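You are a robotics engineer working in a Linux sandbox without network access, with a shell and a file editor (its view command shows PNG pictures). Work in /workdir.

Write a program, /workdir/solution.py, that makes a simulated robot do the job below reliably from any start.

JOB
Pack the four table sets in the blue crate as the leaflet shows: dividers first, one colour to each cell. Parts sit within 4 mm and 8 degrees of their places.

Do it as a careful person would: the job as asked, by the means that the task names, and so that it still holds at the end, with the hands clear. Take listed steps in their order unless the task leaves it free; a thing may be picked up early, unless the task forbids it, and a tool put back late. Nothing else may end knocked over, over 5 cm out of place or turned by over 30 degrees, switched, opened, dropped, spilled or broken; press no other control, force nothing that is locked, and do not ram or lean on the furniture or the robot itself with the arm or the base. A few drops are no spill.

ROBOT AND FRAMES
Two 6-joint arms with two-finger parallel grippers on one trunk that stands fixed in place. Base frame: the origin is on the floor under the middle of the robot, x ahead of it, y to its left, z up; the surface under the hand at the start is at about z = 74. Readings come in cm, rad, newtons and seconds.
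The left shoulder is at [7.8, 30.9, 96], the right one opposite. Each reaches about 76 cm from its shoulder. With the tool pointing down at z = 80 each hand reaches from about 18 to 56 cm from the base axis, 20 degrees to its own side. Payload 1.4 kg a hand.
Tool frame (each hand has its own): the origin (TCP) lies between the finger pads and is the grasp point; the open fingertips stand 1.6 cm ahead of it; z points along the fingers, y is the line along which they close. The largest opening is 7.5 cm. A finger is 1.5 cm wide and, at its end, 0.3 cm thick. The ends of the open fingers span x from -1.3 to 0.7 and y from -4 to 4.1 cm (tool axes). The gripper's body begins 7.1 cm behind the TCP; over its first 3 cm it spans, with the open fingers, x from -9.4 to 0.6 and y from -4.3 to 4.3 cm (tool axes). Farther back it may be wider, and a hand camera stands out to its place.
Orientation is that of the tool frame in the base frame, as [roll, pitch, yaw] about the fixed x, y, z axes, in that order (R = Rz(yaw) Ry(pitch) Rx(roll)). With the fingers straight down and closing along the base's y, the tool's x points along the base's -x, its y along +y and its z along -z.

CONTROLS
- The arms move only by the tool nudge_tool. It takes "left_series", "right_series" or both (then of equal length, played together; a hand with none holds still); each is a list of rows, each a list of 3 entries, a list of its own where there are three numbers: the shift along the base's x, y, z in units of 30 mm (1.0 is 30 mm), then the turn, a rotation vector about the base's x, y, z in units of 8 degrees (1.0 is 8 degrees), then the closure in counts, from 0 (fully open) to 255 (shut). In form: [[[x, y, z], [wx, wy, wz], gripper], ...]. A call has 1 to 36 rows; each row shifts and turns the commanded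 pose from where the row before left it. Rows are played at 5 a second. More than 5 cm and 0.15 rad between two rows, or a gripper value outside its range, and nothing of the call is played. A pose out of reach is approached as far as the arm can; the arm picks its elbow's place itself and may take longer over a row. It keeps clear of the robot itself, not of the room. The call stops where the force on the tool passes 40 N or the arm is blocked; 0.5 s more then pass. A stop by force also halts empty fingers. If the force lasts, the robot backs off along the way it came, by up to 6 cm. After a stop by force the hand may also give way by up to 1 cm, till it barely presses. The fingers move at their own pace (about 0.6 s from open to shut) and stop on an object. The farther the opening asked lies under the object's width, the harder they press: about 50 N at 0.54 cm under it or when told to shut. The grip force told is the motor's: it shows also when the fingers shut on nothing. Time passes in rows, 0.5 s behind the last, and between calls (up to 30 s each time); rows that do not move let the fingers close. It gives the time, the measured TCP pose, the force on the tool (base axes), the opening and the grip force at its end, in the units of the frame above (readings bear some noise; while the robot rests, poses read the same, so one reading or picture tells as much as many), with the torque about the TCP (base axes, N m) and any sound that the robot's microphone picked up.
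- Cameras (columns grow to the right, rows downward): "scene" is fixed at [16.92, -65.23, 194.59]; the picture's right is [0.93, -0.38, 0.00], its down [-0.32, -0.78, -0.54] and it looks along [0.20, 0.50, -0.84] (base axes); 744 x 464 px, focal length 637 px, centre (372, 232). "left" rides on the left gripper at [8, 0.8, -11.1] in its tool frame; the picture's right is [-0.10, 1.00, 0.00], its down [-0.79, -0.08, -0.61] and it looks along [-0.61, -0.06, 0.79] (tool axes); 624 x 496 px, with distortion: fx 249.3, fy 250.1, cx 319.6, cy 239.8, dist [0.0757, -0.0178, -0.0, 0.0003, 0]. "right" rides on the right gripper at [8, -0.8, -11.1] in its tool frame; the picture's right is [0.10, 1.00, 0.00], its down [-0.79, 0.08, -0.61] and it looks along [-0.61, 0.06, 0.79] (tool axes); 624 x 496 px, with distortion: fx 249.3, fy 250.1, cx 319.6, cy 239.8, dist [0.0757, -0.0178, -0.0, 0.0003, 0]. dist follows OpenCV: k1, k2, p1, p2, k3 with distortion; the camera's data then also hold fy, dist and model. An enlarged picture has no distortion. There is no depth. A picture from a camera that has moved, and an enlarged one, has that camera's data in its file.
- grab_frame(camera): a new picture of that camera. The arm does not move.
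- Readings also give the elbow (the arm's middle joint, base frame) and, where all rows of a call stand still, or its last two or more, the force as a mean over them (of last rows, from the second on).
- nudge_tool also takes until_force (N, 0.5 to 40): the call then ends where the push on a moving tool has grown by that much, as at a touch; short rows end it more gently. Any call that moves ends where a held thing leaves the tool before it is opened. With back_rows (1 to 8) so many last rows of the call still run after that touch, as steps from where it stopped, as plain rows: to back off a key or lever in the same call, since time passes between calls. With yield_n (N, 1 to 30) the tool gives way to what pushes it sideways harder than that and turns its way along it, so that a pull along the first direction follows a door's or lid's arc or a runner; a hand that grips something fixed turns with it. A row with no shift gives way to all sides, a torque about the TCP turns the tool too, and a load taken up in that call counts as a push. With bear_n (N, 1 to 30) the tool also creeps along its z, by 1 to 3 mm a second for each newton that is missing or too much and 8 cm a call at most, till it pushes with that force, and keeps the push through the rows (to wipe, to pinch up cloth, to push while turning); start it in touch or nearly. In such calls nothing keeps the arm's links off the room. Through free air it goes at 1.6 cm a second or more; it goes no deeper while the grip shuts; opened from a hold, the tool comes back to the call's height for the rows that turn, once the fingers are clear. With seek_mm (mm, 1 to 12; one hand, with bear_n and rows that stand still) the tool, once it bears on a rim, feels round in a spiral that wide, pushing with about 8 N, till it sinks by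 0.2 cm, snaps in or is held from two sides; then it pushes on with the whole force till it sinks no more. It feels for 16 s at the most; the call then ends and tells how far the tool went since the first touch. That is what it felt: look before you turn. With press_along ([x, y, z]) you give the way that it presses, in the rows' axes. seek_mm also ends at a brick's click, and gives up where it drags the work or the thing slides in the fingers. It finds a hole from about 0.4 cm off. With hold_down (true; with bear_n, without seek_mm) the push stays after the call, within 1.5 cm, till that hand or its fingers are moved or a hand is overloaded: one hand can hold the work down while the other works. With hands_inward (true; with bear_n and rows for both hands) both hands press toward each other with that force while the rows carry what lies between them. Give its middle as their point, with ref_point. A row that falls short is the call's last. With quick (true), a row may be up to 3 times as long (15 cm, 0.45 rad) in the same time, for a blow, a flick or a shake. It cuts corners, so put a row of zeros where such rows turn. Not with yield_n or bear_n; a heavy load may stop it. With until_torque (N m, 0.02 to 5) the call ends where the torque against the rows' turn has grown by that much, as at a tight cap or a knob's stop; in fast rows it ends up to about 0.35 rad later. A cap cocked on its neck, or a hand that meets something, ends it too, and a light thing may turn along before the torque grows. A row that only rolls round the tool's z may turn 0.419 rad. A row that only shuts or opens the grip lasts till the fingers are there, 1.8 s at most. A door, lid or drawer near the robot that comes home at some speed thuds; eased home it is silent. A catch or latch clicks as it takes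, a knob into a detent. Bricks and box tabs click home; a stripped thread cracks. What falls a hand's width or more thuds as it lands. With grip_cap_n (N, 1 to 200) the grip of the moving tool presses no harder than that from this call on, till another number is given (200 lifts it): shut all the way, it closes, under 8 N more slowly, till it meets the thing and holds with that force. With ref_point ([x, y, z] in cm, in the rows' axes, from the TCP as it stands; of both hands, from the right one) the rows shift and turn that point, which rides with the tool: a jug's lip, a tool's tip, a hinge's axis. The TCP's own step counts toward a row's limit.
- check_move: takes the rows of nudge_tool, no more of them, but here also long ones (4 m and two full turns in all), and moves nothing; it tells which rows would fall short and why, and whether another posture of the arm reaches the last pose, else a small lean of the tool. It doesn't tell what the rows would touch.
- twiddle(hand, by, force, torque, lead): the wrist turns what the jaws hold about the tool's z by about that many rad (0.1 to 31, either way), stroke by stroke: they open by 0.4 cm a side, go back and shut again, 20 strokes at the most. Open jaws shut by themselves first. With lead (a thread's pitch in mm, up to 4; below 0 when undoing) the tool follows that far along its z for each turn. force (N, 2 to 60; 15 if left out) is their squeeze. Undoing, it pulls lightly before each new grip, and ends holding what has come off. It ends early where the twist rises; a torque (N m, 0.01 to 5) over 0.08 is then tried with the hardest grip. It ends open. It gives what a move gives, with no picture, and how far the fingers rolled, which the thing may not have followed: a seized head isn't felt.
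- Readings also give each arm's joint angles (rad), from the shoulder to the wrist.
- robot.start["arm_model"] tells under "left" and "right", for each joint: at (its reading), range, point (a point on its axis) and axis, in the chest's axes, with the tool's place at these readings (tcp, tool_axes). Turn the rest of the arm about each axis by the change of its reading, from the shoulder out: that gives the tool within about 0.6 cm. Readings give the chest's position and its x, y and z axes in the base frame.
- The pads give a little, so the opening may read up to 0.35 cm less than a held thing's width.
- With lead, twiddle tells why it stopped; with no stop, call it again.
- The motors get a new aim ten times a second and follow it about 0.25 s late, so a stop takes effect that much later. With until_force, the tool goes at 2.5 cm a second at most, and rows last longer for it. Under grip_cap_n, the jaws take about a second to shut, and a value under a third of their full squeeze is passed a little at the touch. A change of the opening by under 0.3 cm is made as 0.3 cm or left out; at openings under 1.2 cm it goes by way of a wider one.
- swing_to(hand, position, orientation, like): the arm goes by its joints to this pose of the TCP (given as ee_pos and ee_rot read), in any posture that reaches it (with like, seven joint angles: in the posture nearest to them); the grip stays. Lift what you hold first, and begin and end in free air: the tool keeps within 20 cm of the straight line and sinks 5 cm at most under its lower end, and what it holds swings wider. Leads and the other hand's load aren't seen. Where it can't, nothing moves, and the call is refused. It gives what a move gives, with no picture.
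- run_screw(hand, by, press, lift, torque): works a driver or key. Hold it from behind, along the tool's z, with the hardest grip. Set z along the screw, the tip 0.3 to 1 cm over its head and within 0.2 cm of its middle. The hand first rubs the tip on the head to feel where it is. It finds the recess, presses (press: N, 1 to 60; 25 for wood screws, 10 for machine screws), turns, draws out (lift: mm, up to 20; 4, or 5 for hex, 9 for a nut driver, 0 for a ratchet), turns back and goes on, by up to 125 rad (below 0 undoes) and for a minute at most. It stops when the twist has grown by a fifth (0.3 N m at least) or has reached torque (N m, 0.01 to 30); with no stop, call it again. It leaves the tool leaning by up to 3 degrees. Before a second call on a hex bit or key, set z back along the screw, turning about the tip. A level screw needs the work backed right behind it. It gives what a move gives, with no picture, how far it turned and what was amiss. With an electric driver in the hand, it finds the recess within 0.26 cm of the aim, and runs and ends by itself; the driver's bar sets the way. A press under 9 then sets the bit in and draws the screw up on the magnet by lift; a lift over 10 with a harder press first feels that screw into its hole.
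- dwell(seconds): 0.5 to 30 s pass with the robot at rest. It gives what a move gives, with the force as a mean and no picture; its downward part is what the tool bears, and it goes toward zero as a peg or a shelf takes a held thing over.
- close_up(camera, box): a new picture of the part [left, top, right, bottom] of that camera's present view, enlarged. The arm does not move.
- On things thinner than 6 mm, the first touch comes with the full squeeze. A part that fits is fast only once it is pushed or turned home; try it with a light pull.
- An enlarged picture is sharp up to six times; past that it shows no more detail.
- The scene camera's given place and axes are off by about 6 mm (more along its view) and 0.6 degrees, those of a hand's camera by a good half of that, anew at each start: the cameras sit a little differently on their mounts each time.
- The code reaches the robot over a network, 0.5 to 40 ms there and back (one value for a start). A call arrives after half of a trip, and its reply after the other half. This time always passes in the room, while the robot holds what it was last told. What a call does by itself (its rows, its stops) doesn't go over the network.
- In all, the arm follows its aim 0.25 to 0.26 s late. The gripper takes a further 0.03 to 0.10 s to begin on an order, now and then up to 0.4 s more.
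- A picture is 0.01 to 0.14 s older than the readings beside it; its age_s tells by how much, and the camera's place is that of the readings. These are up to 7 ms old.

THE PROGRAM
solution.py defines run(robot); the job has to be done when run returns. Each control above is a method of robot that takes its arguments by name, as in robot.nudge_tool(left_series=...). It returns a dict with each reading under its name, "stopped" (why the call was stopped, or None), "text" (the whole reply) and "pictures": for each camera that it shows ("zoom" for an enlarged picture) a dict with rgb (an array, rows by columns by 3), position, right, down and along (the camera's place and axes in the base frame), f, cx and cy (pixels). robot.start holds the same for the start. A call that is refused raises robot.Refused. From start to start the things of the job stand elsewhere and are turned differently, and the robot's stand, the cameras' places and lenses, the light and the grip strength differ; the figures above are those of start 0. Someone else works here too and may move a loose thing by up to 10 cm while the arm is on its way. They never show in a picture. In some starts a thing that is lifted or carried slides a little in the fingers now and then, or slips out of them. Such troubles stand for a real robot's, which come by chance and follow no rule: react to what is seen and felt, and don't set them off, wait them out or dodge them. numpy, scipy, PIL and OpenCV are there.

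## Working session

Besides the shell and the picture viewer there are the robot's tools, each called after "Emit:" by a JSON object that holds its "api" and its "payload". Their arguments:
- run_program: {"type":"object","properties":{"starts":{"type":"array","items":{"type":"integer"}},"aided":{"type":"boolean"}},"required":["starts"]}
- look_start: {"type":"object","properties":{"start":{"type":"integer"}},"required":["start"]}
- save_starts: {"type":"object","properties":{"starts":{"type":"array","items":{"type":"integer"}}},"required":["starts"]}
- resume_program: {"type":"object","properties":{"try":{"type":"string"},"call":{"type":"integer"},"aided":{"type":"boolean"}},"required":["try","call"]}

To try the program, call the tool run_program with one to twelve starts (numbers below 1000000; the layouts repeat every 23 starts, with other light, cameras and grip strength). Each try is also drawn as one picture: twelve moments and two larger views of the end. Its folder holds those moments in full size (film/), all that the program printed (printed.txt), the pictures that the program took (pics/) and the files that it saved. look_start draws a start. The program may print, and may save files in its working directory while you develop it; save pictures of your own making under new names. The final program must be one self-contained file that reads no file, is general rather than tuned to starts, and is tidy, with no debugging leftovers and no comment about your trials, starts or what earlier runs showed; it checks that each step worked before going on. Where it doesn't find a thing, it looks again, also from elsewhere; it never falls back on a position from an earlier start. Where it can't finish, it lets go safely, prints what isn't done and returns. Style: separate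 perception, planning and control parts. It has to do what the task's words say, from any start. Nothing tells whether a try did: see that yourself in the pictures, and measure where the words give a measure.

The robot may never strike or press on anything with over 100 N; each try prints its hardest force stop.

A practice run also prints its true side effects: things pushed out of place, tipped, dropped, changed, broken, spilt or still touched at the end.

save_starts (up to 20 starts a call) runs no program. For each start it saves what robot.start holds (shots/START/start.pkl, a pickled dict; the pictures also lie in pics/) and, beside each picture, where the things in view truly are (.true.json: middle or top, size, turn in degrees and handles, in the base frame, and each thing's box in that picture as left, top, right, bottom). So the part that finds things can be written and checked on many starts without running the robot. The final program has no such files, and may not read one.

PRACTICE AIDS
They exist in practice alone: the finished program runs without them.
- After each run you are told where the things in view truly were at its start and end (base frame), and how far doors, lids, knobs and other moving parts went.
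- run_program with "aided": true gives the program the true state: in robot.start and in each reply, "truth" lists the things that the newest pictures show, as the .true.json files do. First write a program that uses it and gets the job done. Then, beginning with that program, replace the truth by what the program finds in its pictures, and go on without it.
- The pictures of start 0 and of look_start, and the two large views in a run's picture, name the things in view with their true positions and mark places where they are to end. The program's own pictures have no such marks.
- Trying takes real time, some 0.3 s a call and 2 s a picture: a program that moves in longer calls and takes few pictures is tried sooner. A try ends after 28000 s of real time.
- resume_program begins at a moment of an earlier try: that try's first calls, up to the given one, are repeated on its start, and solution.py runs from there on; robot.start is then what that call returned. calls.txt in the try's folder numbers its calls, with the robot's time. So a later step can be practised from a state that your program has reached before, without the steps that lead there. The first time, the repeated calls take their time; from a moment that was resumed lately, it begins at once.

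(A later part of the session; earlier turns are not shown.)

```bash
cd /workdir; wc -l src/*; cat src/g_task.py
```

```text
   173 src/a_base.py
   224 src/b_shapes.py
   435 src/c_perception.py
   572 src/d_world.py
   512 src/e_planning.py
   182 src/f_control.py
   470 src/g_task.py
   121 src/z_dev.py
  2689 total


# ======================================================================================================
# TASK
# ======================================================================================================

class Scout:
    """Takes the arms through free air, and keeps the world up to date with what their cameras see."""

    def __init__(self, world, rig):
        self.world, self.rig = world, rig
        self.used = {name: [] for name in HANDS}
        self.clues, self.crate_known = [], False

    def travel(self, hand, q, gap=FULL_GAP):
        """Takes an arm to joint readings; empty fingers take a gap on the way."""
        load = self.world.load_of(hand)
        if not load:
            self.rig.set_gap(hand, gap)
        surroundings = surroundings_of(self.world, [load], [self.world.other(hand)])
        self.rig.fly(hand, plan_path(hand, surroundings, q, hand.gap if load else max(gap, hand.gap), load))

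    def park(self, hand, outward=60):
        if np.linalg.norm(hand.reading - folded(outward)) > 0.1:
            self.travel(hand, folded(outward))

    def make_room(self, worker, tools, target):
        """Has the other arm stand clear of a worker's way through some tool poses, with its camera on a target."""
        watcher = self.world.other(worker)
        q = watching_posture(self.world, watcher, worker, [worker.reading_for(tool) for tool in tools], target)
        if q is not watcher.reading:
            self.travel(watcher, q)

    def look(self, cameras, subject=None, target=None, radius=17.0):
        """Takes pictures and updates all that they show. Gives them, and whether the subject was found."""
        world = self.world
        views = [self.rig.picture(camera, subject.middle if subject else target, radius) for camera in cameras]
        if world.observe(views, world.crate) is False:
            matched, shown = world.agreement(views, world.crate)
            if matched < 0.45 * (shown - 20):
                self.crate_known = False
                raise Setback('the crate is not where it was')
        for thing, view in itertools.product(world.things, views):
            if thing not in (subject, world.crate):
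                world.take_in(view, thing)
        for view in views if subject else ():
            world.reconsider(view, subject)
        return views, subject and world.observe(views, subject)

    def confirm(self, thing, *camera_sets):
        """Looks at a thing until it is seen. If it never is and no hand has it, it counts as lost."""
        if not any(self.look(cameras, thing)[1] for cameras in camera_sets):
            if not thing.holder:
                self.lose(thing)
            raise Setback(f'the {thing} is not where it was')

    def lose(self, thing):
        self.clues.insert(0, thing.middle)
        self.world.things.remove(thing)
        self.world.shake(thing.middle)

    def find_crate(self):
        for camera, *turns in LOOKOUTS:
            for outward, name in sorted(zip(turns, HANDS), reverse=True):
                self.park(self.world.hands[name], outward)
            self.crate_known = any(self.world.discover_crate(self.rig.picture(camera, pose[:3, 3], 22))
                                   for pose in self.world.crate_candidates(self.rig.picture(camera))[:2])
            if self.crate_known:
                return
        raise Setback('the crate was not found')

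    def scan(self, name, spots):
        """Views of spots on the table, each from a new posture of a hand, and one by the scene camera.

        Each comes with its camera's pose relative to the crate, which outlasts later corrections."""
        world, hand, records = self.world, self.world.hands[name], []
        self.park(world.other(hand))
        for spot in spots:
            q = viewpoint(hand, surroundings_of(world), spot, self.used[name])
            if q is not None:
                self.used[name].append(q)
                self.travel(hand, q)
                view, = self.look([name])[0]
                world.see_jaws(view)
                records.append((view, inverse(world.crate.pose) @ view.pose))
        view, = self.look(['scene'], target=np.mean(spots, axis=0) + 3 * Z, radius=20)[0]
        return records + [(view, inverse(world.crate.pose) @ view.pose)]

    def discover(self, records, wanted, centre=None):
        for view, local in records:
            view.pose = self.world.crate.pose @ local
        self.world.discover([view for view, _ in records], wanted, centre)

    def calibrate(self, name):
        """Learns an arm's errors from views of the crate."""
        crate = self.world.crate
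        self.scan(name, [crate.pose[:3, 3]] * 3)
        matched, shown = self.world.agreement([self.rig.picture(name)], crate)
        if matched < 0.75 * max(shown, 50):
            raise Setback(f'the {name} camera does not show the crate where it should be')

    def survey(self, wanted):
        """Calibrates the arms and finds the parts beside the crate."""
        crate, records = self.world.crate, []
        for name, side in SIDE.items():
            self.calibrate(name)
            records += self.scan(name, crate.pose[:3, 3] + SURVEY_SPOTS * (1, side, 1))
        self.discover(records, wanted)

    def search(self, wanted):
        """Looks for missing parts: where they were last seen, near their like, and then all over the table."""
        world = self.world
        clues = self.clues[:world.missing(wanted).total()]
        centres = clues + [clue + 13 * offset for clue in clues for offset in circle(3)]
        centres += [thing.middle for kind, _ in world.missing(wanted) for thing in world.of_kind(kind)]
        centres += [world.crate.middle + y * Y for y in (-35, 35, 0)]
        for area in apart(np.array([shift(x, y, TABLE_Z) for x, y, _ in centres]), 12, 8):
            if world.missing(wanted):
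                records = self.scan('left' if area[1, 3] > 0 else 'right', apply(area, 4 * circle(3)))
                self.discover(records, wanted, area[:3, 3] if clues else None)

    def look_over(self):
        """Sees whether the uppermost parts in the crate have stayed where they were put."""
        world, target = self.world, self.world.crate.middle + 4 * Z
        for hand in world.hands.values():
            self.make_room(hand, [hand.pose], target)
        views, _ = self.look(CAMERAS, target=target, radius=20)
        for thing in world.of_kind('cup') + world.of_kind('spoon'):
            world.observe(views, thing)


SURVEY_SPOTS = np.array([(0, 20, 0), (6, 32, 0), (-8, 38, 0), (0, 44, 0)])
CAMERAS = ('scene',) + HANDS


class Handler:
    """Takes parts and sets them down."""

    def __init__(self, world, rig, scout):
        self.world, self.rig, self.scout = world, rig, scout
        self.vacated = []

    def pick(self, thing, hold):
        """Takes a thing from where it stands, or from the other hand."""
        hand, grasp, rig, giver = hold.hand, hold.grasp, self.rig, thing.holder
        reach, way = inverse(thing.slack_pose) @ hold.tool, way_out(hold.tool, grasp)

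        def tool_as_seen():
            if np.linalg.norm(rotation_vector(inverse(hold.tool) @ thing.slack_pose @ reach)) > 30 * DEG:
                raise Setback(f'the {thing} is turned otherwise than it seemed')
            return thing.slack_pose @ reach

        if thing.kind == 'spoon':
            self.scout.look(['scene'], thing)
        self.scout.travel(hand, hand.reading_for(moved(hold.tool, grasp.standoff * way)), grasp.entry_gap)
        self.scout.confirm(thing, HANDS if giver else [hand.name], CAMERAS)
        tool = tool_as_seen()
        rig.line(hand, moved(tool, (grasp.standoff - 1) * way), moved(tool, 0.4 * way))
        rig.expect(hand, hand.reading_for(tool), 1.3)
        self.scout.look([hand.name] + ['scene'] * (not thing.round or not thing.upright), thing)
        tool = tool_as_seen()
        rig.aim(hand, [Z], np.eye(4), apply(tool, [Z]), (0.1, 0.1, 0.1))
        rig.lower(hand, Z, apply(tool, Z)[2], 0.12)
        if (sag := tool[2, 3] - hand.pose[2, 3]) > 0.45:
            rig.hoist(hand, Z, sag - 0.1)
        rig.expect(hand, hand.reading_for(tool), 0.8)
        rig.grip(hand, 0)
        if hand.empty:
            raise Setback(f'the fingers missed the {thing}')
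        # The fingers square the thing between them, but leave it as it is along their pads.
        held = from_twist(twist_between(hand.pose, thing.pose @ reach) * (1, 0, 1, 0, 1, 0)) @ inverse(grasp.holding)
        if giver:
            given = thing.grasp
            rig.grip(giver, given.exit_gap)
            self.attach(thing, hold, held)
            rig.withdraw(giver, given)
        else:
            self.draw_out(thing, hold, held)

    def attach(self, thing, hold, held):
        """Believes a thing to be held. An upright cup, gripped across its rim, has hardly moved."""
        share = 0.16 if thing.kind == 'cup' and thing.upright else 1.0
        thing.grasp = hold.grasp
        self.world.put(thing, hold.hand.pose @ held, share * held_spread(thing, held), hold.hand)

    def draw_out(self, thing, hold, held):
        """Lifts a thing off its place. If the arm sags, it has stuck and its tray hangs on it, so it is put back."""
        hand, carrier, stand = hold.hand, thing.parent, thing.slack_pose
        pocketed = thing.upright and not thing.round
        free = stand @ inverse(held) if pocketed and thing.kind == 'spoon' else eased(thing, hand.pose)
        slide = (free - hand.pose)[:3, 3] * (thing.kind == 'divider')
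        self.world.drag(carrier, free[:3, 3], 0.7 * slide, 0.03 if thing.round else 0.2 + 0.3 * np.linalg.norm(slide))
        if thing.upright and not thing.in_crate:
            self.vacated.append((thing.kind, self.world.tracker.leave_behind(thing)))
        self.attach(thing, hold, held)
        if np.linalg.norm(free - hand.pose) > 0.15:
            self.rig.line(hand, free, stride=0.5)
        self.rig.line(hand, lifted := moved(free, LIFT * way_up(thing, free)))
        if pocketed and hand.pose[2, 3] < lifted[2, 3] - 1.2:
            self.rig.line(hand, free, stride=0.7)
            self.let_go(thing, stand, carrier)
            raise Setback(f'the {thing} has stuck')

    def let_go(self, thing, pose, carrier):
        hand = thing.holder
        self.rig.grip(hand, thing.grasp.exit_gap)
        self.world.put(thing, pose, resting_spread(pose, *SETTLING[thing.kind]), carrier)
        if not thing.upright:
            self.world.tracker.restart(thing, loose_spread(thing.shape, 0.3))
        self.rig.withdraw(hand, thing.grasp)

    def check_hold(self, thing, cameras):
        """Sees how a thing now sits in the fingers. True if the pictures tell it."""
        _, seen = self.scout.look(cameras, thing, radius=13 if thing.kind == 'spoon' else 17)
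        if thing.holder.empty and not seen:
            raise Setback(f'the {thing} has left the fingers')
        return seen

    def hand_over(self, thing, goal):
        """Passes a thing to the other hand. Gives the hold with which that one will set it down at a goal."""
        giver, taker = thing.holder, self.world.other(thing.holder)
        self.check_hold(thing, [giver.name, 'scene'])
        router = Router(self.world, thing)
        meeting = router.meeting(giver, thing.grasp, router.receivable(taker, goal))
        if meeting is None:
            raise Setback(f'the {thing} cannot be handed over')
        self.scout.make_room(giver, [meeting.giving], meeting.giving[:3, 3])
        self.scout.travel(giver, giver.reading_for(meeting.giving))
        self.check_hold(thing, HANDS)
        self.pick(thing, meeting.put._replace(tool=thing.pose @ meeting.taking))
        if meeting.put.tool is not None:
            self.scout.make_room(taker, [meeting.put.tool], goal.pose[:3, 3] + 4 * Z)
        return meeting.put

    def put_down(self, thing, goal, hold):
        hand, grasp = hold.hand, hold.grasp
        seat = min((Frame(spin @ grasp.release, goal) for spin in symmetries(thing)),
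                   key=lambda seat: np.linalg.norm(twist_between(tool_for(thing, seat.pose), hold.tool)[3:]))
        self.scout.travel(hand, hand.reading_for(tool_for(thing, seat.pose, LIFT)))
        self.scout.make_room(hand, [hold.tool], goal.pose[:3, 3] + 4 * Z)
        self.check_hold(thing, [hand.name] if thing.round else HANDS)
        if thing.round or tilt_of(seat.pose) > 45 * DEG:
            self.set_down(thing, seat)
        elif thing.kind == 'spoon':
            self.insert_spoon(thing, seat)
        else:
            self.insert_divider(thing, seat)
        self.let_go(thing, seat.pose @ inverse(grasp.release), goal.parent)
        self.scout.confirm(thing, HANDS, CAMERAS)

    def dip(self, thing, seat, points, targets, tolerances, depth):
        """Aims points of a held thing at targets in a seat's axes, and lowers the first by a depth past its target."""
        held = apply(thing.local, points)
        self.rig.aim(thing.holder, held, seat.pose, np.array(targets), tolerances)
        self.rig.lower(thing.holder, held[0], apply(seat.pose, targets[0])[2] - depth, 0.2 + 0.2 * depth)

    def insert_divider(self, thing, seat):
        """Dips the near end into its slot, sets it against the wall, and lets the far end down into its own slot."""
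        hand, rim = thing.holder, Crate.HEIGHT - Crate.FLOOR
        toward = np.sign(seat.pose[:3, 0] @ (arm_base(hand.name) - seat.pose[:3, 3]))
        ends = np.array([12.7 * toward * X, -12.7 * toward * X])

        def hold_ends_at(near, far, past):
            slanted = seat.pose @ shift(past * toward) @ turn('y', toward * (far - near) / 25.4)
            self.rig.line(hand, tool_for(thing, slanted, (near + far) / 2), stride=0.7)

        def depths_in_slots():
            self.check_hold(thing, CAMERAS)
            return [(rim - z) * (abs(y) < 0.4) for _, y, z in apply(inverse(seat.pose) @ thing.pose, ends)]

        near_depth = 0
        for aside in (0, 0, 0, 0.15, -0.15, 0):
            if near_depth < 0.3:
                hold_ends_at(rim + 0.5, rim + 2.3, -0.2)
                self.check_hold(thing, CAMERAS)
                self.dip(thing, seat, ends, ends + (-0.2 * toward, aside, rim),
                         [(0.12, 0.045, 0.1), (9, 0.12, 99)], 0.8)
                near_depth, _ = depths_in_slots()
            if near_depth >= 0.3:
                hold_ends_at(rim - 1.0, rim + 0.6, 0.1)
                for height, leeway, depth in ((0.25, 0.1, 0), (0.1, 0.05, 1.0)):
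                    self.dip(thing, seat, ends[::-1], ends[::-1] + [(0.1 * toward, aside, rim + height), 2.7 * Z],
                             [(0.15, leeway, 0.1), (9, 0.15, 99)], depth)
                hold_ends_at(-0.5, -0.5, 0)
                near_depth, far_depth = depths_in_slots()
                if min(near_depth, far_depth) > rim - 1.0:
                    return
        raise Setback(f'the {thing} does not go into its slots')

    def insert_spoon(self, thing, seat):
        hand, rim = thing.holder, Crate.POCKET_TOP - Crate.FLOOR
        for x, y in ((0, 0), (0, 0), (0.25, 0), (-0.25, 0), (0, 0.25), (0, -0.25)):
            self.rig.line(hand, tool_for(thing, seat.pose, rim + 0.7))
            self.check_hold(thing, CAMERAS)
            self.dip(thing, seat, [0 * Z], [(x, y, rim)], (0.06, 0.06, 0.1), 0.9)
            if (inverse(seat.pose) @ thing.pose)[2, 3] < rim - 0.45:
                self.rig.line(hand, tool_for(thing, seat.pose, 1.8), tool_for(thing, seat.pose), stride=0.7)
                if self.check_hold(thing, HANDS) and np.linalg.norm((thing.pose - seat.pose)[:2, 3]) < 0.6:
                    return
        raise Setback(f'the {thing} does not go into its pocket')

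    def set_down(self, thing, seat):
        self.rig.line(thing.holder, tool_for(thing, seat.pose, 5.5), tool_for(thing, seat.pose, 0.8))
        self.check_hold(thing, CAMERAS)
        for leeway in (0.15, 0.19, math.inf):
            self.dip(thing, seat, [0 * Z], [0 * Z], (0.08, 0.08, 0.1), 0.03)
            if ground_distance(thing, seat) < leeway:
                return
            self.rig.hoist(thing.holder, thing.local[:3, 3], 0.6)

    def set_aside(self, thing):
        """Gets rid of a held thing that can't be packed."""
        hand = thing.holder
        self.scout.park(self.world.other(hand))
        tool = landing(self.world, thing)
        if tool is None:
            raise Setback(f'there is no room to set the {thing} down')
        self.scout.travel(hand, hand.reading_for(moved(tool, LIFT * Z)))
        self.rig.line(hand, tool)
        self.let_go(thing, thing.pose, self.world.carrier_at(thing.middle))

    def get_clear(self):
        """Takes both hands into free air after a setback, and forgets a thing that has left the fingers."""
        self.rig.call('dwell', seconds=1.0)
        for hand in self.world.hands.values():
            load = self.world.load_of(hand)
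            if not load and hand.grip_force > 10:
                self.rig.grip(hand, min(FULL_GAP, hand.gap + 1.5))
            if hand.pose[2, 3] < CRUISING_Z - 2:
                self.world.mishaps.append(hand.pose)
                self.rig.line(hand, moved(hand.pose, LIFT * (Z if load else way_out(hand.pose))))
            if load and hand.empty and not self.scout.look([hand.name], load)[1]:
                self.scout.lose(load)


def tool_for(thing, pose, height=0.0):
    """The tool's pose that holds a thing at some height above a pose."""
    return moved(pose @ inverse(thing.local), height * Z)


class Packer:
    """Works through the leaflet until every place is seen to be filled."""
    ATTEMPTS = 6

    def __init__(self, robot):
        self.world = World(robot.start)
        self.rig = Rig(robot, self.world)
        self.scout = Scout(self.world, self.rig)
        self.handler = Handler(self.world, self.rig, self.scout)
        self.steps, self.latest = [], None

    @property
    def places(self):
        return [place for step in self.steps for place in step]

    @property
    def wanted(self):
        return Counter((place.kind, place.colour) for place in self.places)

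    def attempt(self, action, *arguments):
        """Runs an action. After a setback, says so and gets the hands clear. True if it worked."""
        try:
            action(*arguments)
            return True
        except Setback as setback:
            print(f'Setback: {setback}.')
        self.world.unsettle()
        for _ in range(3):
            with contextlib.suppress(Setback):
                self.handler.get_clear()
                break
        return False

    def occupant(self, place):
        """The thing that sits well enough in a place. The one just set down has to leave a margin."""
        limit = 0.7 if place is self.latest and place.attempts < 3 and place.kind in ('bowl', 'cup') else 1.0
        return next((thing for thing in self.world.of_kind(place.kind, place.colour)
                     if not thing.holder and misfit(thing, place) < limit), None)

    def open_places(self):
        """The empty places with nothing packed above them, of the first step that has any."""
        def is_open(place):
            above = self.places[self.places.index(place):]
            return not any(self.occupant(other) for other in above if ground_distance(other, place) < 1)

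        return next(filter(None, (list(filter(is_open, step)) for step in self.steps)), [])

    def choose(self, places):
        """The next errand toward filling some places, or None."""
        packed, kind, errands = [self.occupant(place) for place in self.places], places[0].kind, []
        for colour in dict.fromkeys(place.colour for place in places):
            things = [thing for thing in self.world.of_kind(kind, colour) if thing not in packed]
            errands += share_out(self.world, things, [place for place in places if place.colour == colour],
                                 self.rests_for(kind), self.free_spots())
        return most_urgent([errand for errand in errands if errand.route.take])

    def free_spots(self):
        """The spots on the trays from which a dish or a bowl has gone."""
        spots = [spot for kind, spot in self.handler.vacated if kind in ('dish', 'bowl')]
        return unoccupied(spots, self.world.things, 10)

    def rests_for(self, kind):
        """The free places where a thing of some kind can stand for a while."""
        places = unoccupied([place for place in self.places if place.kind == kind], self.world.of_kind(kind), 4)
        if kind == 'spoon':
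            return [Frame(place.local @ flip, place.parent) for place in places for flip in FLIPS]
        return {'divider': [], 'dish': self.free_spots()}.get(kind, self.free_spots() + places)

    def carry(self, thing, route):
        _, take, put, stop = route
        self.scout.make_room(take.hand, [hold.tool for hold in (take, put) if hold.hand is take.hand],
                             stop.pose[:3, 3] + 4 * Z)
        if not thing.holder:
            self.handler.pick(thing, take)
        if put.hand is not take.hand:
            put = self.handler.hand_over(thing, stop)
        if put.tool is not None:
            self.handler.put_down(thing, stop, put)

    def fill_one(self, places):
        if not self.scout.crate_known:
            self.scout.find_crate()
        missing = self.world.missing(self.wanted)
        if any(missing[place.kind, place.colour] for place in places):
            self.scout.search(self.wanted)
        thing, self.latest, route = self.choose(places) or (None, places[0], None)
        self.latest.attempts += 1
        if thing is None:
            raise Setback(f'no {places[0].colour} {places[0].kind} is within reach')
        self.carry(thing, route)
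        if route.stop is not self.latest and (route := Router(self.world, thing).best_route(self.latest)).take:
            self.carry(thing, route)

    def get_bearings(self):
        self.world.forget()
        for name in HANDS:
            self.world.see_jaws(self.rig.picture(name))
        self.scout.find_crate()
        self.steps = leaflet_steps(self.world.crate)
        self.scout.survey(self.wanted)
        self.scout.search(self.wanted)

    def stand_back(self):
        for thing in [thing for thing in self.world.things if thing.holder]:
            self.handler.set_aside(thing)
        for hand in sorted(self.world.hands.values(), key=lambda hand: -hand.pose[2, 3]):
            self.scout.park(hand, 20)

    def persist(self, action):
        return any(self.attempt(action) for _ in range(3))

    def fill_all(self):
        while (places := self.open_places()) and max(place.attempts for place in places) < self.ATTEMPTS:
            self.attempt(self.fill_one, places)

    def pack(self):
        if not self.persist(self.get_bearings):
            print('Nothing is packed: the crate was not found.')
            return
        self.fill_all()
        if not self.open_places():
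            self.persist(self.scout.look_over)
            self.fill_all()
        self.persist(self.stand_back)
        left = [f'{place.colour} {place.kind}' for place in self.places if not self.occupant(place)]
        print('Not packed: ' + ', '.join(left) + '.' if left else 'All parts are packed.')


def run(robot):
    Packer(robot).pack()
```

```bash
cd /workdir; cat src/e_planning.py
```

```text
# ======================================================================================================
# PLANNING
# ======================================================================================================

LIFT, CRUISING_Z = 6.5, TABLE_Z + 17.5
CLIP_PLAY = 10 * DEG
FINGERS_DOWN = turn('y', math.pi)
FINGER_APEX, FINGER_WEDGE = np.array([FINGER_FRONT, 0, 2.73]), 41.4 * DEG

# ------------------------------------------------------------------------------------------------------
# The leaflet: where each part belongs, in the crate's axes
# ------------------------------------------------------------------------------------------------------

ALLOWED_DISTANCE, ALLOWED_ANGLE = 0.4, 8 * DEG
CELL_COLOURS = {(1, 1): 'green', (1, -1): 'white', (-1, 1): 'white', (-1, -1): 'green'}
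FOOT_HEIGHTS = {'dish': Crate.FLOOR, 'bowl': Crate.FLOOR + 0.5, 'cup': Crate.FLOOR + 1.3}


class Place(Frame):
    def __init__(self, crate, kind, colour, local):
        super().__init__(local, crate)
        self.kind, self.colour, self.attempts = kind, colour, 0


def leaflet_steps(crate):
    """The places to be filled, step by step."""
    steps = [[Place(crate, 'divider', 'yellow', shift(z=Crate.FLOOR) @ turn('z', 90 * DEG))],
             [Place(crate, 'divider', 'red', shift(z=Crate.FLOOR))]]
    for kind, height in FOOT_HEIGHTS.items():
        steps.append([Place(crate, kind, colour, shift(x * Crate.CELL, y * Crate.CELL, height))
                      for (x, y), colour in CELL_COLOURS.items()])
    steps.append([Place(crate, 'spoon', colour,
                        shift(x * Crate.POCKET, y * Crate.POCKET, Crate.FLOOR) @ turn('z', math.atan2(y, x)))
                  for (x, y), colour in CELL_COLOURS.items()])
    return steps


def symmetries(thing):
    """The turns about its z that leave a thing looking the same."""
    count = 24 if thing.round else 2 if thing.kind == 'divider' else 1
    return [turn('z', 2 * math.pi * k / count) for k in range(count)]


def misfit(thing, place):
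    """How far a thing is off a place, as a share of what the job allows."""
    offset = inverse(place.pose) @ thing.pose
    distance = np.linalg.norm(apply(offset, thing.shape.middle) - thing.shape.middle)
    angle = min(np.linalg.norm(rotation_vector(offset @ spin)) for spin in symmetries(thing))
    return max(distance / ALLOWED_DISTANCE, (tilt_of(offset) if thing.round else angle) / ALLOWED_ANGLE)


# ------------------------------------------------------------------------------------------------------
# Grasps
# ------------------------------------------------------------------------------------------------------

# The tool's pose in a part's axes as the fingers close and once they have squared the part; from how far they come;
# the gap that they come and leave with; how much less than the best the grasp is liked for taking the part and for
# setting it down; how the part stands in its place when it is let go; from which of its sides the fingers come; and
# whether their tips touch what it lies on.
Grasp = namedtuple('Grasp', 'closing holding standoff entry_gap exit_gap take_cost set_cost release side flat',
                   defaults=[np.eye(4), Z, False])
FLIPS = np.eye(4), turn('z', math.pi)


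def degrees(*values):
    return np.array(values) * DEG


def pinch(depth, tilt):
    """The tool reaching down over an edge that runs along x, tilted along the edge toward its camera."""
    apex_depth = depth + 1.33 * math.cos(tilt - 24 * DEG)
    sideways = apex_depth * (math.tan(tilt) + math.tan(tilt - FINGER_WEDGE)) / 2
    return shift(sideways, 0, -apex_depth) @ FINGERS_DOWN @ turn('y', -tilt) @ shift(*-FINGER_APEX)


def tilt_cost(tilt):
    return ((tilt - 8 * DEG) / (30 * DEG)) ** 2


def flat_grasps(middles, across, normal, width, tilts):
    """Grasps from edge to edge by the very fingertips, for a part that lies flat."""
    for middle, side, flip, tilt in itertools.product(middles, (normal, -normal), FLIPS, tilts):
        face = shift(*middle)
        face[:3, :3] = np.column_stack([np.cross(across, side), across, side])
        pose = face @ shift(z=-0.5) @ flip @ FINGERS_DOWN @ turn('y', -tilt) @ shift(z=-1.5)
        yield Grasp(pose, pose, 4, width + 1.7, width + 1.7, 2, 12, side=-pose[:3, 2], flat=True)


def divider_grasps():
    """Pinches of the top edge. Where the arm can't stand upright, the fingers close on the strip at a lean."""
    for offset, tilt, lean in itertools.product((2.5, -2.5, -5, -7.5, -10), degrees(8, 22, 35, 45),
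                                                degrees(*np.arange(-25, 26, 2.5))):
        depth = 1.9 if abs(lean) < 12 * DEG else 1.4
        closing = (shift(offset, 0, 4.2 - depth) @ turn('x', lean) @ shift(0, depth * math.sin(lean) / 2, depth)
                   @ pinch(depth, tilt))
        yield Grasp(closing, shift(offset, 0, 4.2) @ pinch(depth, tilt), 4, 2.2 + abs(lean), 1.8,
                    tilt_cost(tilt) / 3 + (offset / 15) ** 2 + (lean / (6 * DEG)) ** 2,
                    1.5 * tilt_cost(tilt) + (offset / 7) ** 2)
    yield from flat_grasps([(x, 0, 2.1) for x in (-4, 4, -8, 8)], Z, Y, 4.2, degrees(4, 20))


def spoon_grasps():
    """Pinches of the head, between its hollow and its back or from edge to edge."""
    for tilt, flip in itertools.product(degrees(-10, 5, 20, 33, 43, 52, 62), FLIPS):
        reach = flip @ FINGERS_DOWN @ turn('y', -tilt)
        pose = shift(0.39, 0, 10.2) @ turn('y', 2.6 * DEG) @ turn('z', 90 * DEG) @ reach @ shift(0.9, 0, 0.9)
        yield Grasp(pose, pose, 6.5, 4.0, 3.6, 0, tilt_cost(tilt))
        pose = shift(-0.1, 0, 10.2) @ reach @ shift(0.7, 0, 0)
        yield Grasp(pose, pose, 5.5, 6.8, 6.4, 1.8, tilt_cost(tilt))
    yield from flat_grasps([6.1 * Z, 2.5 * Z], Y, X, 1.1, degrees(-32, -26, 5, 23, 29))


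def cup_grasps(shape):
    """Grasps across the rim. With the most slanted ones, a cup that lies on its side can be stood up."""
    for tilt in degrees(0, 12, 24, 35, 44, 50, 55):
        pose = shift(z=shape.rim_z) @ pinch(1.3, tilt)
        yield Grasp(pose, pose, 4, FULL_GAP, 6.8, tilt_cost(tilt) / 2, tilt_cost(tilt) ** 2)
    for tilt in degrees(-100, -80, -62, -54, -47, 44, 51, 65, 85, 105, 120):
        pose = shift(z=shape.rim_z - 0.3) @ FINGERS_DOWN @ turn('y', -tilt) @ shift(0.7, 0, 0)
        yield Grasp(pose, pose, 4, FULL_GAP, 6.8, 2, 12, side=-pose[:3, 2])


def wall_grasps(shape, flare, depth, raises, recoil):
    """Pinches of a flared wall. The fingers may need their side of the vessel raised to have room in a cell.

    As the vessel touches down, the soft wrist gives way by recoil."""
    rim, foot = shift(0, shape.rim_radius, shape.rim_z), shift(y=-shape.wall[0, 0])
    for tilt, flip, upright, raised in itertools.product(degrees(5, 20, 32), FLIPS, (0, 0.4, 0.8), raises):
        closing, holding = (rim @ turn('x', -share * flare) @ flip @ pinch(depth, tilt) for share in (1 - upright, 1))
        yield Grasp(closing, holding, 4, 1.9, 2.3 if raised else 1.5, upright + upright ** 2,
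                    tilt_cost(tilt) + (raised - raises[0]) / (10 * DEG),
                    shift(y=-recoil) @ foot @ turn('x', raised) @ inverse(foot))


GRASPS = {'divider': list(divider_grasps()), 'spoon': list(spoon_grasps()), 'cup': list(cup_grasps(SHAPES['cup'])),
          'bowl': list(wall_grasps(SHAPES['bowl'], 14 * DEG, 1.7, degrees(0), 0.1)),
          'dish': list(wall_grasps(SHAPES['dish'], 33 * DEG, 1.1, degrees(15, 22), 0))}


# ------------------------------------------------------------------------------------------------------
# Free space
# ------------------------------------------------------------------------------------------------------

class Obstacles:
    """Points to keep clear of, above the table."""

    def __init__(self, bodies, clouds=()):
        self.points = np.concatenate([apply(pose, shape.cloud) for pose, shape in bodies] + list(clouds))
        self.tree = KDTree(self.points)

    def clearance(self, bodies, limit=2.0, floor=TRAY_Z):
        """The least distance of (pose, shape) pairs from everything, up to a limit."""
        for pose, shape in bodies:
            limit = min(limit, (shape.corners @ pose[2, :3]).min() + pose[2, 3] - floor)
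            near = self.tree.query_ball_point(apply(pose, shape.middle), shape.radius + max(limit, 0))
            if near and limit > 0:
                points = apply(inverse(pose), self.points[near])
                limit = min(solid.distance(points, limit) for solid in shape.solids)
        return limit

    def arm_clearance(self, hand, q, gap, load=None, limit=2.0):
        """The clearance of an arm, also from its own base, and of the thing that it holds."""
        bodies = hand.bodies(q, gap)
        if load is not None:
            bodies.insert(0, (bodies[2][0] @ load.local, load.shape))
        corners = np.concatenate([apply(pose, shape.corners) for pose, shape in bodies[:-3]]) - arm_base(hand.name)
        return self.clearance(bodies, min(limit, np.hypot(corners[:, 0], corners[:, 1]).min() - 10))


def surroundings_of(world, ignored=(), arms=()):
    """The things, the robot's shelf, the leaflet that leans back behind the crate, and some arms as they stand."""
    clouds = [box(np.arange(SHELF[0][1], 12, -1), np.arange(*SHELF[1]), np.linspace(*SHELF[2], 5))]
    if world.crate in world.things:
        y, z = np.meshgrid(np.arange(-24, 24.1), np.arange(36.0))
        foot = world.crate.pose[0, 3] + Crate.HALF + 1
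        foot = min(foot + 4, max([foot] + [apply(thing.pose, thing.shape.corners)[:, 0].max()
                                           for thing in world.things if not thing.holder]))
        clouds.append(np.stack([foot + 0.3 * z, world.crate.pose[1, 3] + y, TABLE_Z + z], axis=2).reshape(-1, 3))
    return Obstacles([(thing.pose, thing.shape) for thing in world.things if thing not in ignored]
                     + [body for hand in arms for body in hand.bodies(hand.reading, hand.gap)], clouds)


def plan_path(hand, surroundings, goal, gap, load=None):
    """Joint readings that lead to a goal, arching up and drawing in no more than it takes to keep clear."""
    start = hand.reading
    shares = np.linspace(0, 1, 3 + int(max(abs(goal - start) * (50, 45, 35, 25, 18, 16)) / 1.5))
    wanted = 0.9 * min(surroundings.arm_clearance(hand, q, gap, load) for q in (start, goal))
    wanted = wanted + (1.8 - wanted) * ramp(np.minimum(shares, 1 - shares) * len(shares), 1, 5)
    arch = np.sin(ramp(np.minimum(shares, 1 - shares), 0, 0.25) * math.pi / 2)
    best = -math.inf, None
    for rise, fold in ((0, 0), (0.06, 0), (0.12, 0), (0.2, 0), (0.08, 0.3), (0.12, -0.3), (0.2, 0.3), (0.35, 0),
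                       (0.35, -0.3), (0.35, 0.4), (0.2, 0.7), (0.5, 0.7)):
        detour = np.array([0, -rise - fold / 2, fold, rise - fold / 2, 0, 0])
        path = np.clip(start + shares[:, None] * (goal - start) + arch[:, None] * detour, JOINT_LOW, JOINT_HIGH)
        spare = 0.0
        for q, distance in zip(path[1:-1], wanted[1:-1]):
            spare = min(spare, surroundings.arm_clearance(hand, q, gap, load) - distance)
            if spare <= best[0]:
                break
        if spare > best[0]:
            best = spare, path
        if spare >= 0:
            break
    return best[1]


# ------------------------------------------------------------------------------------------------------
# Routes: from where a part is to where it belongs
# ------------------------------------------------------------------------------------------------------

# A grasp as one hand applies it, with the tool's pose in the room. Without a pose, the hand just keeps the part.
Hold = namedtuple('Hold', 'cost hand grasp tool', defaults=[None] * 3)
# The holds with which a part is taken and then set down at a stop. With different hands, it is handed over.
Route = namedtuple('Route', 'cost take put stop', defaults=[None] * 3)
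# A handover: the pose of the giver's tool in the room, that of the taker's on the part, and the taker's next hold.
Meeting = namedtuple('Meeting', 'giving taking put')
NO_HOLD, NO_ROUTE = Hold(math.inf), Route(math.inf)
REGRIP_COST = 2.0
MEETING_POSES = [shift(37, 0, CRUISING_Z) @ turn('z', yaw) @ turn('x', lean)
                 for yaw in degrees(*range(0, 360, 18)) for lean in degrees(0, -20, 20, -45, 45, -70, 70)]


def ground_distance(one, other):
    return np.linalg.norm((one.pose - other.pose)[:2, 3])


def unoccupied(frames, things, distance):
    taken = [thing.middle[:2] for thing in things if not thing.holder]
    return [frame for frame in frames if all(math.dist(spot, frame.pose[:2, 3]) > distance for spot in taken)]


def by_cost(options):
    return sorted((option for option in options if option[0] < math.inf), key=lambda option: option[0])


def way_out(tool, grasp=None):
    """The direction in which fingers leave: as near to their grasp's side, or to straight up, as their pads allow."""
    return tool[:3, :3] @ unit((grasp.side @ grasp.closing[:3, :3] if grasp else tool[2, :3]) * (1, 0, 1))


def way_up(thing, tool):
    """The direction in which a part is drawn from its place."""
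    return way_out(tool) if thing.kind == 'divider' and thing.upright else Z


def eased(thing, tool):
    """Where a tool goes before it draws a part out. A divider that leans too far jams in its clips, so the hand
    first swings upright about its wrist, and the tray slides along a little."""
    lean = math.asin(tool[2, 1]) if thing.kind == 'divider' and thing.upright else 0.0
    swing = (lean - np.clip(lean, -CLIP_PLAY, CLIP_PLAY)) * unit(np.cross(Z, tool[:3, 1]))
    wrist = shift(*(tool @ TOOL_TO_WRIST)[:3, 3])
    swung = wrist @ from_twist([0, 0, 0, *swing]) @ inverse(wrist) @ tool
    return moved(swung, (tool - swung)[2, 3] * Z)


def beds(thing, spots):
    """The ways of laying a fallen part on some spots, with the same side up."""
    attitude = max(ATTITUDES[thing.kind], key=lambda attitude: attitude[2, 0] * thing.pose[2, 0] - abs(attitude[2, 2]))
    x, y, _ = apply(attitude, thing.shape.middle)
    lying = shift(-x, -y, -apply(attitude, thing.shape.corners)[:, 2].min()) @ attitude
    return [Frame(spot.local @ turn('z', yaw) @ lying, spot.parent)
            for spot in sorted(spots, key=lambda spot: spot.pose[0, 3]) if ground_distance(spot, thing) < 35
            for yaw in degrees(*range(0, 360, 45))]


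def landing(world, thing):
    """The nearest pose of the tool at which a held thing just touches down on a free patch, or None."""
    hand, surroundings = thing.holder, surroundings_of(world, [thing], [world.other(thing.holder)])
    drop = TRAY_Z - min(apply(pose, shape.corners)[:, 2].min()
                        for pose, shape in hand.head(hand.pose, FULL_GAP) + [(thing.pose, thing.shape)])
    for x, y in sorted(itertools.product(range(-39, 40, 3), repeat=2), key=np.linalg.norm):
        tool = moved(hand.pose, (x, y, drop))
        if posture_cost(hand, tool, [LIFT * Z]) < math.inf and all(
                surroundings.arm_clearance(hand, hand.reading_for(moved(tool, rise * Z)), FULL_GAP, thing) > 0.5
                for rise in (1, 3, 5)):
            return tool
    return None


def posture_cost(hand, tool, approaches):
    """How awkward a tool pose and the ways to it are; infinite if impossible. A straight arm can't be aimed well."""
    room, elbow = 1.0, math.pi
    for approach in (0 * Z, *approaches):
        q = hand.reading_for(moved(tool, approach))
        room, elbow = min(room, joint_room(q)), min(elbow, q[2])
        if room < 0.035:
            return math.inf
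    return 1.5 * ramp(room, 0.3, 0.035) ** 2 + 10 * ramp(elbow, 0.95, 0.4) ** 2


class Router:
    """Plans how one thing gets from where it is to a goal."""

    def __init__(self, world, thing):
        self.hands, self.thing, self.spins = list(world.hands.values()), thing, symmetries(thing)
        self.surroundings, self.mishaps = surroundings_of(world, [thing]), world.mishaps
        self.grasps = sorted(GRASPS[thing.kind], key=lambda grasp: grasp.take_cost + grasp.set_cost)
        self.holds = {}

    def best_route(self, goal, rests=(), spots=()):
        """The first leg toward a goal. A part that has fallen awkwardly is first laid down anew on a free spot."""
        best = self.route_from(self.thing, goal, rests)
        if self.thing.kind == 'divider':
            return self.from_hand_to_hand(goal, best)
        for bed in beds(self.thing, spots) if not self.thing.upright else ():
            if best.cost > 12:
                first = self.direct(self.thing, bed, 0, Route(min(best.cost, 50) - 3 * REGRIP_COST))
                cost = first.cost + self.route_from(bed, goal, rests).cost if first.take else math.inf
                if cost + REGRIP_COST < best.cost:
                    best = first._replace(cost=cost)
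        return best

    def route_from(self, start, goal, rests):
        """The route to a goal, or to one of some rests if it pays to get a new grasp there."""
        best = self.direct(start, goal)
        for rest in rests if best.cost > 2 * REGRIP_COST else ():
            limit = min(best.cost, 50) - REGRIP_COST
            first = self.direct(start, rest, 0.1, Route(limit))
            second = self.direct(rest, goal, 1.0, Route(limit - first.cost))
            if second.take:
                best = first._replace(cost=first.cost + second.cost + REGRIP_COST)
        return best

    def direct(self, start, goal, care=1.0, best=NO_ROUTE):
        """The best route with one grasp, if it beats the best so far; care tells how much accuracy matters."""
        for grasp, hand in itertools.product(self.grasps, self.hands):
            if grasp.take_cost + care * grasp.set_cost < best.cost:
                take = self.taking(hand, grasp, start)
                if take.cost + care * grasp.set_cost < best.cost:
                    put = self.setting(hand, grasp, goal, care)
                    if take.cost + put.cost < best.cost:
                        best = Route(take.cost + put.cost, take, put, goal)
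        return best

    def from_hand_to_hand(self, goal, best):
        """The best route with a handover, if it beats the best so far."""
        for giver, taker in itertools.permutations(self.hands):
            takes = by_cost(self.taking(giver, grasp, self.thing) for grasp in self.grasps
                            if grasp.take_cost + REGRIP_COST < best.cost)
            puts = self.receivable(taker, goal) if takes else []
            for take in takes:
                meeting = self.meeting(giver, take.grasp,
                                       [put for put in puts if take.cost + put.cost + REGRIP_COST < best.cost])
                if meeting:
                    best = Route(take.cost + meeting.put.cost + REGRIP_COST, take, meeting.put, goal)
        return best

    def taking(self, hand, grasp, start):
        if start is self.thing and start.holder:
            held = hand is start.holder and grasp is start.grasp
            return Hold(grasp.take_cost, hand, grasp, hand.pose) if held else NO_HOLD
        return self.hold_at(start, hand, grasp, True, grasp.take_cost)

    def setting(self, hand, grasp, goal, care=1.0):
        return self.hold_at(goal, hand, grasp, False, care * grasp.set_cost)

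    def hold_at(self, frame, hand, grasp, taking, grasp_cost):
        key = frame, hand, id(grasp), taking
        if key not in self.holds:
            pose = frame.slack_pose if frame is self.thing else frame.pose
            grip, gap = (grasp.closing, grasp.entry_gap) if taking else (grasp.release @ grasp.holding, grasp.exit_gap)
            self.holds[key] = self.best_hold(hand, grasp, [pose @ spin @ grip for spin in self.spins], gap)
        return self.holds[key]._replace(cost=self.holds[key].cost + grasp_cost)

    def best_hold(self, hand, grasp, tools, gap):
        """The best of several tool poses, by posture and by clearance."""
        best, clear = NO_HOLD, self.surroundings.clearance
        ways = [(LIFT * way_up(self.thing, tool), grasp.standoff * way_out(tool, grasp)) for tool in tools]
        for cost, tool in by_cost((posture_cost(hand, tool, way), tool) for tool, way in zip(tools, ways)):
            if cost >= best.cost:
                break
            bodies = hand.bodies(hand.reading_for(tool), gap)
            floor = TABLE_Z - 1.5 if grasp.flat else TRAY_Z
            clearance = min(clear(bodies[:2], 1.0, floor), clear(bodies[2:]) / 2 - 0.15)
            repeats = sum(np.linalg.norm(twist_between(tool, mishap) * (1, 1, 1, 4, 4, 4)) < 2
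                          for mishap in self.mishaps)
            cost += 3 * ramp(clearance, 0.8, 0.0) ** 2 + 1.5 * repeats
            if clearance > 0.02 and cost < best.cost:
                best = Hold(cost, hand, grasp, tool)
        return best

    def receivable(self, taker, goal):
        """The holds that suit a thing which the other hand holds fast. For one that has fallen, any will do."""
        grasps = [grasp for grasp in self.grasps if not grasp.flat and np.allclose(grasp.closing, grasp.holding)]
        fallen = self.thing.grasp.flat if self.thing.holder else not self.thing.upright
        return by_cost([self.setting(taker, grasp, goal) for grasp in grasps]
                       + [Hold(10 + grasp.set_cost, taker, grasp) for grasp in grasps if fallen])

    def meeting(self, giver, grasp, puts):
        """The handover from a giver's grasp for the first of some holds that allows one."""
        holding = inverse(self.thing.local) if self.thing.holder else grasp.holding
        given = Obstacles(giver.head(holding, grasp.exit_gap))
        for put, spin in itertools.product(puts, self.spins):
            taking = spin @ put.grasp.holding
            if given.clearance(put.hand.head(taking, put.grasp.entry_gap), 4.0, -math.inf) < 3.5:
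                continue
            grips = (giver, grasp, holding), (put.hand, put.grasp, taking)
            for _, pose in by_cost((self.meeting_cost(pose, grips), pose) for pose in MEETING_POSES):
                one, other = (hand.bodies(hand.reading_for(pose @ grip), 2.0) for hand, _, grip in grips)
                if min(Obstacles(one).clearance(other, 4.0), self.surroundings.clearance(one + other, 4.0)) > 3:
                    return Meeting(pose @ holding, taking, put)
        return None

    @staticmethod
    def meeting_cost(pose, grips):
        cost = 0.3 * tilt_of(pose)
        for hand, grasp, grip in grips:
            if cost < math.inf:
                cost += posture_cost(hand, pose @ grip, [LIFT * way_out(pose @ grip, grasp)])
        return cost


Errand = namedtuple('Errand', 'thing place route')


def share_out(world, things, places, rests, spots):
    """Shares like things out among their places. One that is at a place already stays there."""
    costs, errands = np.zeros((len(things), len(places))), {}
    for (i, thing), (j, place) in itertools.product(enumerate(things), enumerate(places)):
        errands[i, j] = Errand(thing, place, Router(world, thing).best_route(place, rests, spots))
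        costs[i, j] = min(30, errands[i, j].route.cost) - 20 * (ground_distance(thing, place) < 4)
    return [errands[pair] for pair in zip(*linear_sum_assignment(costs))]


def most_urgent(errands):
    """The errand for a thing held, fallen or misplaced, or else the hardest whose place no other needs as a rest."""
    def urgency(errand):
        needed = any(ground_distance(other.route.stop, errand.place) < 4 for other in errands if other is not errand)
        astray = errand.thing.in_crate or not errand.thing.upright
        return bool(errand.thing.holder), astray, not needed, -errand.place.attempts, errand.route.cost

    return max(errands, key=urgency, default=None)


# ------------------------------------------------------------------------------------------------------
# Postures to look from
# ------------------------------------------------------------------------------------------------------

# The line of sight that passes clear of the fingers, as the z axis of a frame on the tool.
SIGHT = shift(8.0, 0, -11.1) @ turn('y', -14 * DEG)


def folded(outward):
    return np.array([-outward * DEG, -0.25, 1.95, 0.95, math.pi / 2, 0])


# The cameras that scan the table while nothing on it is known, with how far the left and the right arm turn outward.
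LOOKOUTS = (('scene', 60, 60), ('scene', 10, 85), ('scene', 85, 10), ('left', -20, 20), ('left', 0, 20),
            ('left', -45, 20), ('right', 25, -40), ('left', 25, 20), ('right', 20, -10))


@functools.cache
def high_postures(name):
    """A stock of postures high above the table, each with the frame of its line of sight."""
    postures = RANDOM.uniform((-1.3, -0.5, 0.7, 0.3, 0.5, -1.8), (1.1, 0.9, 2.3, 1.33, 2.65, 1.8), (25000, 6))
    tools = np.array([tool_at(name, q) for q in postures])
    high = tools[:, 2, 3] > CRUISING_Z
    return postures[high], tools[high] @ SIGHT


def sight_postures(hand, target, distances, aside):
    """Readings at which a hand's camera has a target at most an angle aside, each with the camera's place."""
    postures, eyes = high_postures(hand.name)
    seen = np.einsum('nji,nj->ni', eyes[:, :3, :3], target - eyes[:, :3, 3])
    facing = (abs(unit(seen)[:, :2]) < np.sin([5 * DEG, aside])).all(axis=1)
    facing &= (distances[0] < seen[:, 2]) & (seen[:, 2] < distances[1])
    return [(q - hand.excess(q), eye[:3, 3]) for q, eye in zip(postures[facing], eyes[facing])]


def viewpoint(hand, surroundings, target, used):
    """A posture from which a hand's camera sees a target: steeply, and unlike the used ones."""
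    def cost(option):
        q, eye = option
        novelty = min([np.linalg.norm((q - other) * (1.5, 1, 1, 1, 1, 0.5)) for other in used] + [1.0])
        return (0.4 / (novelty + 0.01) - 2.5 * unit(eye - target)[2] + ramp(np.linalg.norm(eye - target), 42, 58)
                + 0.1 * np.linalg.norm(q - hand.reading))

    options = sorted(sight_postures(hand, target, (29, 58), 14 * DEG), key=cost)
    return next((q for q, _ in options if surroundings.arm_clearance(hand, q, FULL_GAP, limit=4) > 3.5), None)


def watching_posture(world, hand, worker, postures, target):
    """A posture from which a hand watches a target, clear of the other arm on its way through some postures.

    It should look across the worker's own line of sight, past the worker, and not block the scene camera's view."""
    way = [q for start, end in zip([worker.reading] + postures, postures) for q in np.linspace(start, end, 5)]
    busy = Obstacles([body for q in way for body in worker.bodies(q, FULL_GAP)[2:]])
    surroundings = surroundings_of(world)
    probes, across = target + np.vstack([0 * Z, 3.5 * circle(6)]), tool_at(worker.name, postures[-1])[:3, 1]

    def hidden(eye, arm, q):
        return behind(probes - eye, triangles_from(shift(*eye), arm.bodies(q, FULL_GAP)[2:]), 0).mean()

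    def view_cost(q, eye):
        sight = unit(eye - target)
        return (np.linalg.norm(eye - target) / 50 - sight[2] + ramp(abs(sight @ across), 0.45, 0)
                + 2 * hidden(eye, worker, postures[-1]) + 0.15 * np.linalg.norm(q - hand.reading)
                + 0.4 * (q is not hand.reading))

    options = sight_postures(hand, target, (36, 65), 25 * DEG)
    if (abs(unit(apply(inverse(hand.pose @ SIGHT), target)) - Z) < (0.2, 0.55, 0.2)).all():
        options.append((hand.reading, (hand.pose @ SIGHT)[:3, 3]))
    best = math.inf, folded(70)
    for cost, q in sorted(((view_cost(*option), option[0]) for option in options), key=lambda option: option[0]):
        if cost < best[0] and surroundings.arm_clearance(hand, q, FULL_GAP, limit=4) > 3:
            room = busy.clearance(hand.bodies(q, FULL_GAP), 13)
            cost += ramp(room, 13, 7) + 0.7 * hidden(world.cameras['scene'].pose[:3, 3], hand, q)
            if room > 7 and cost < best[0]:
                best = cost, q
    return best[1]
```

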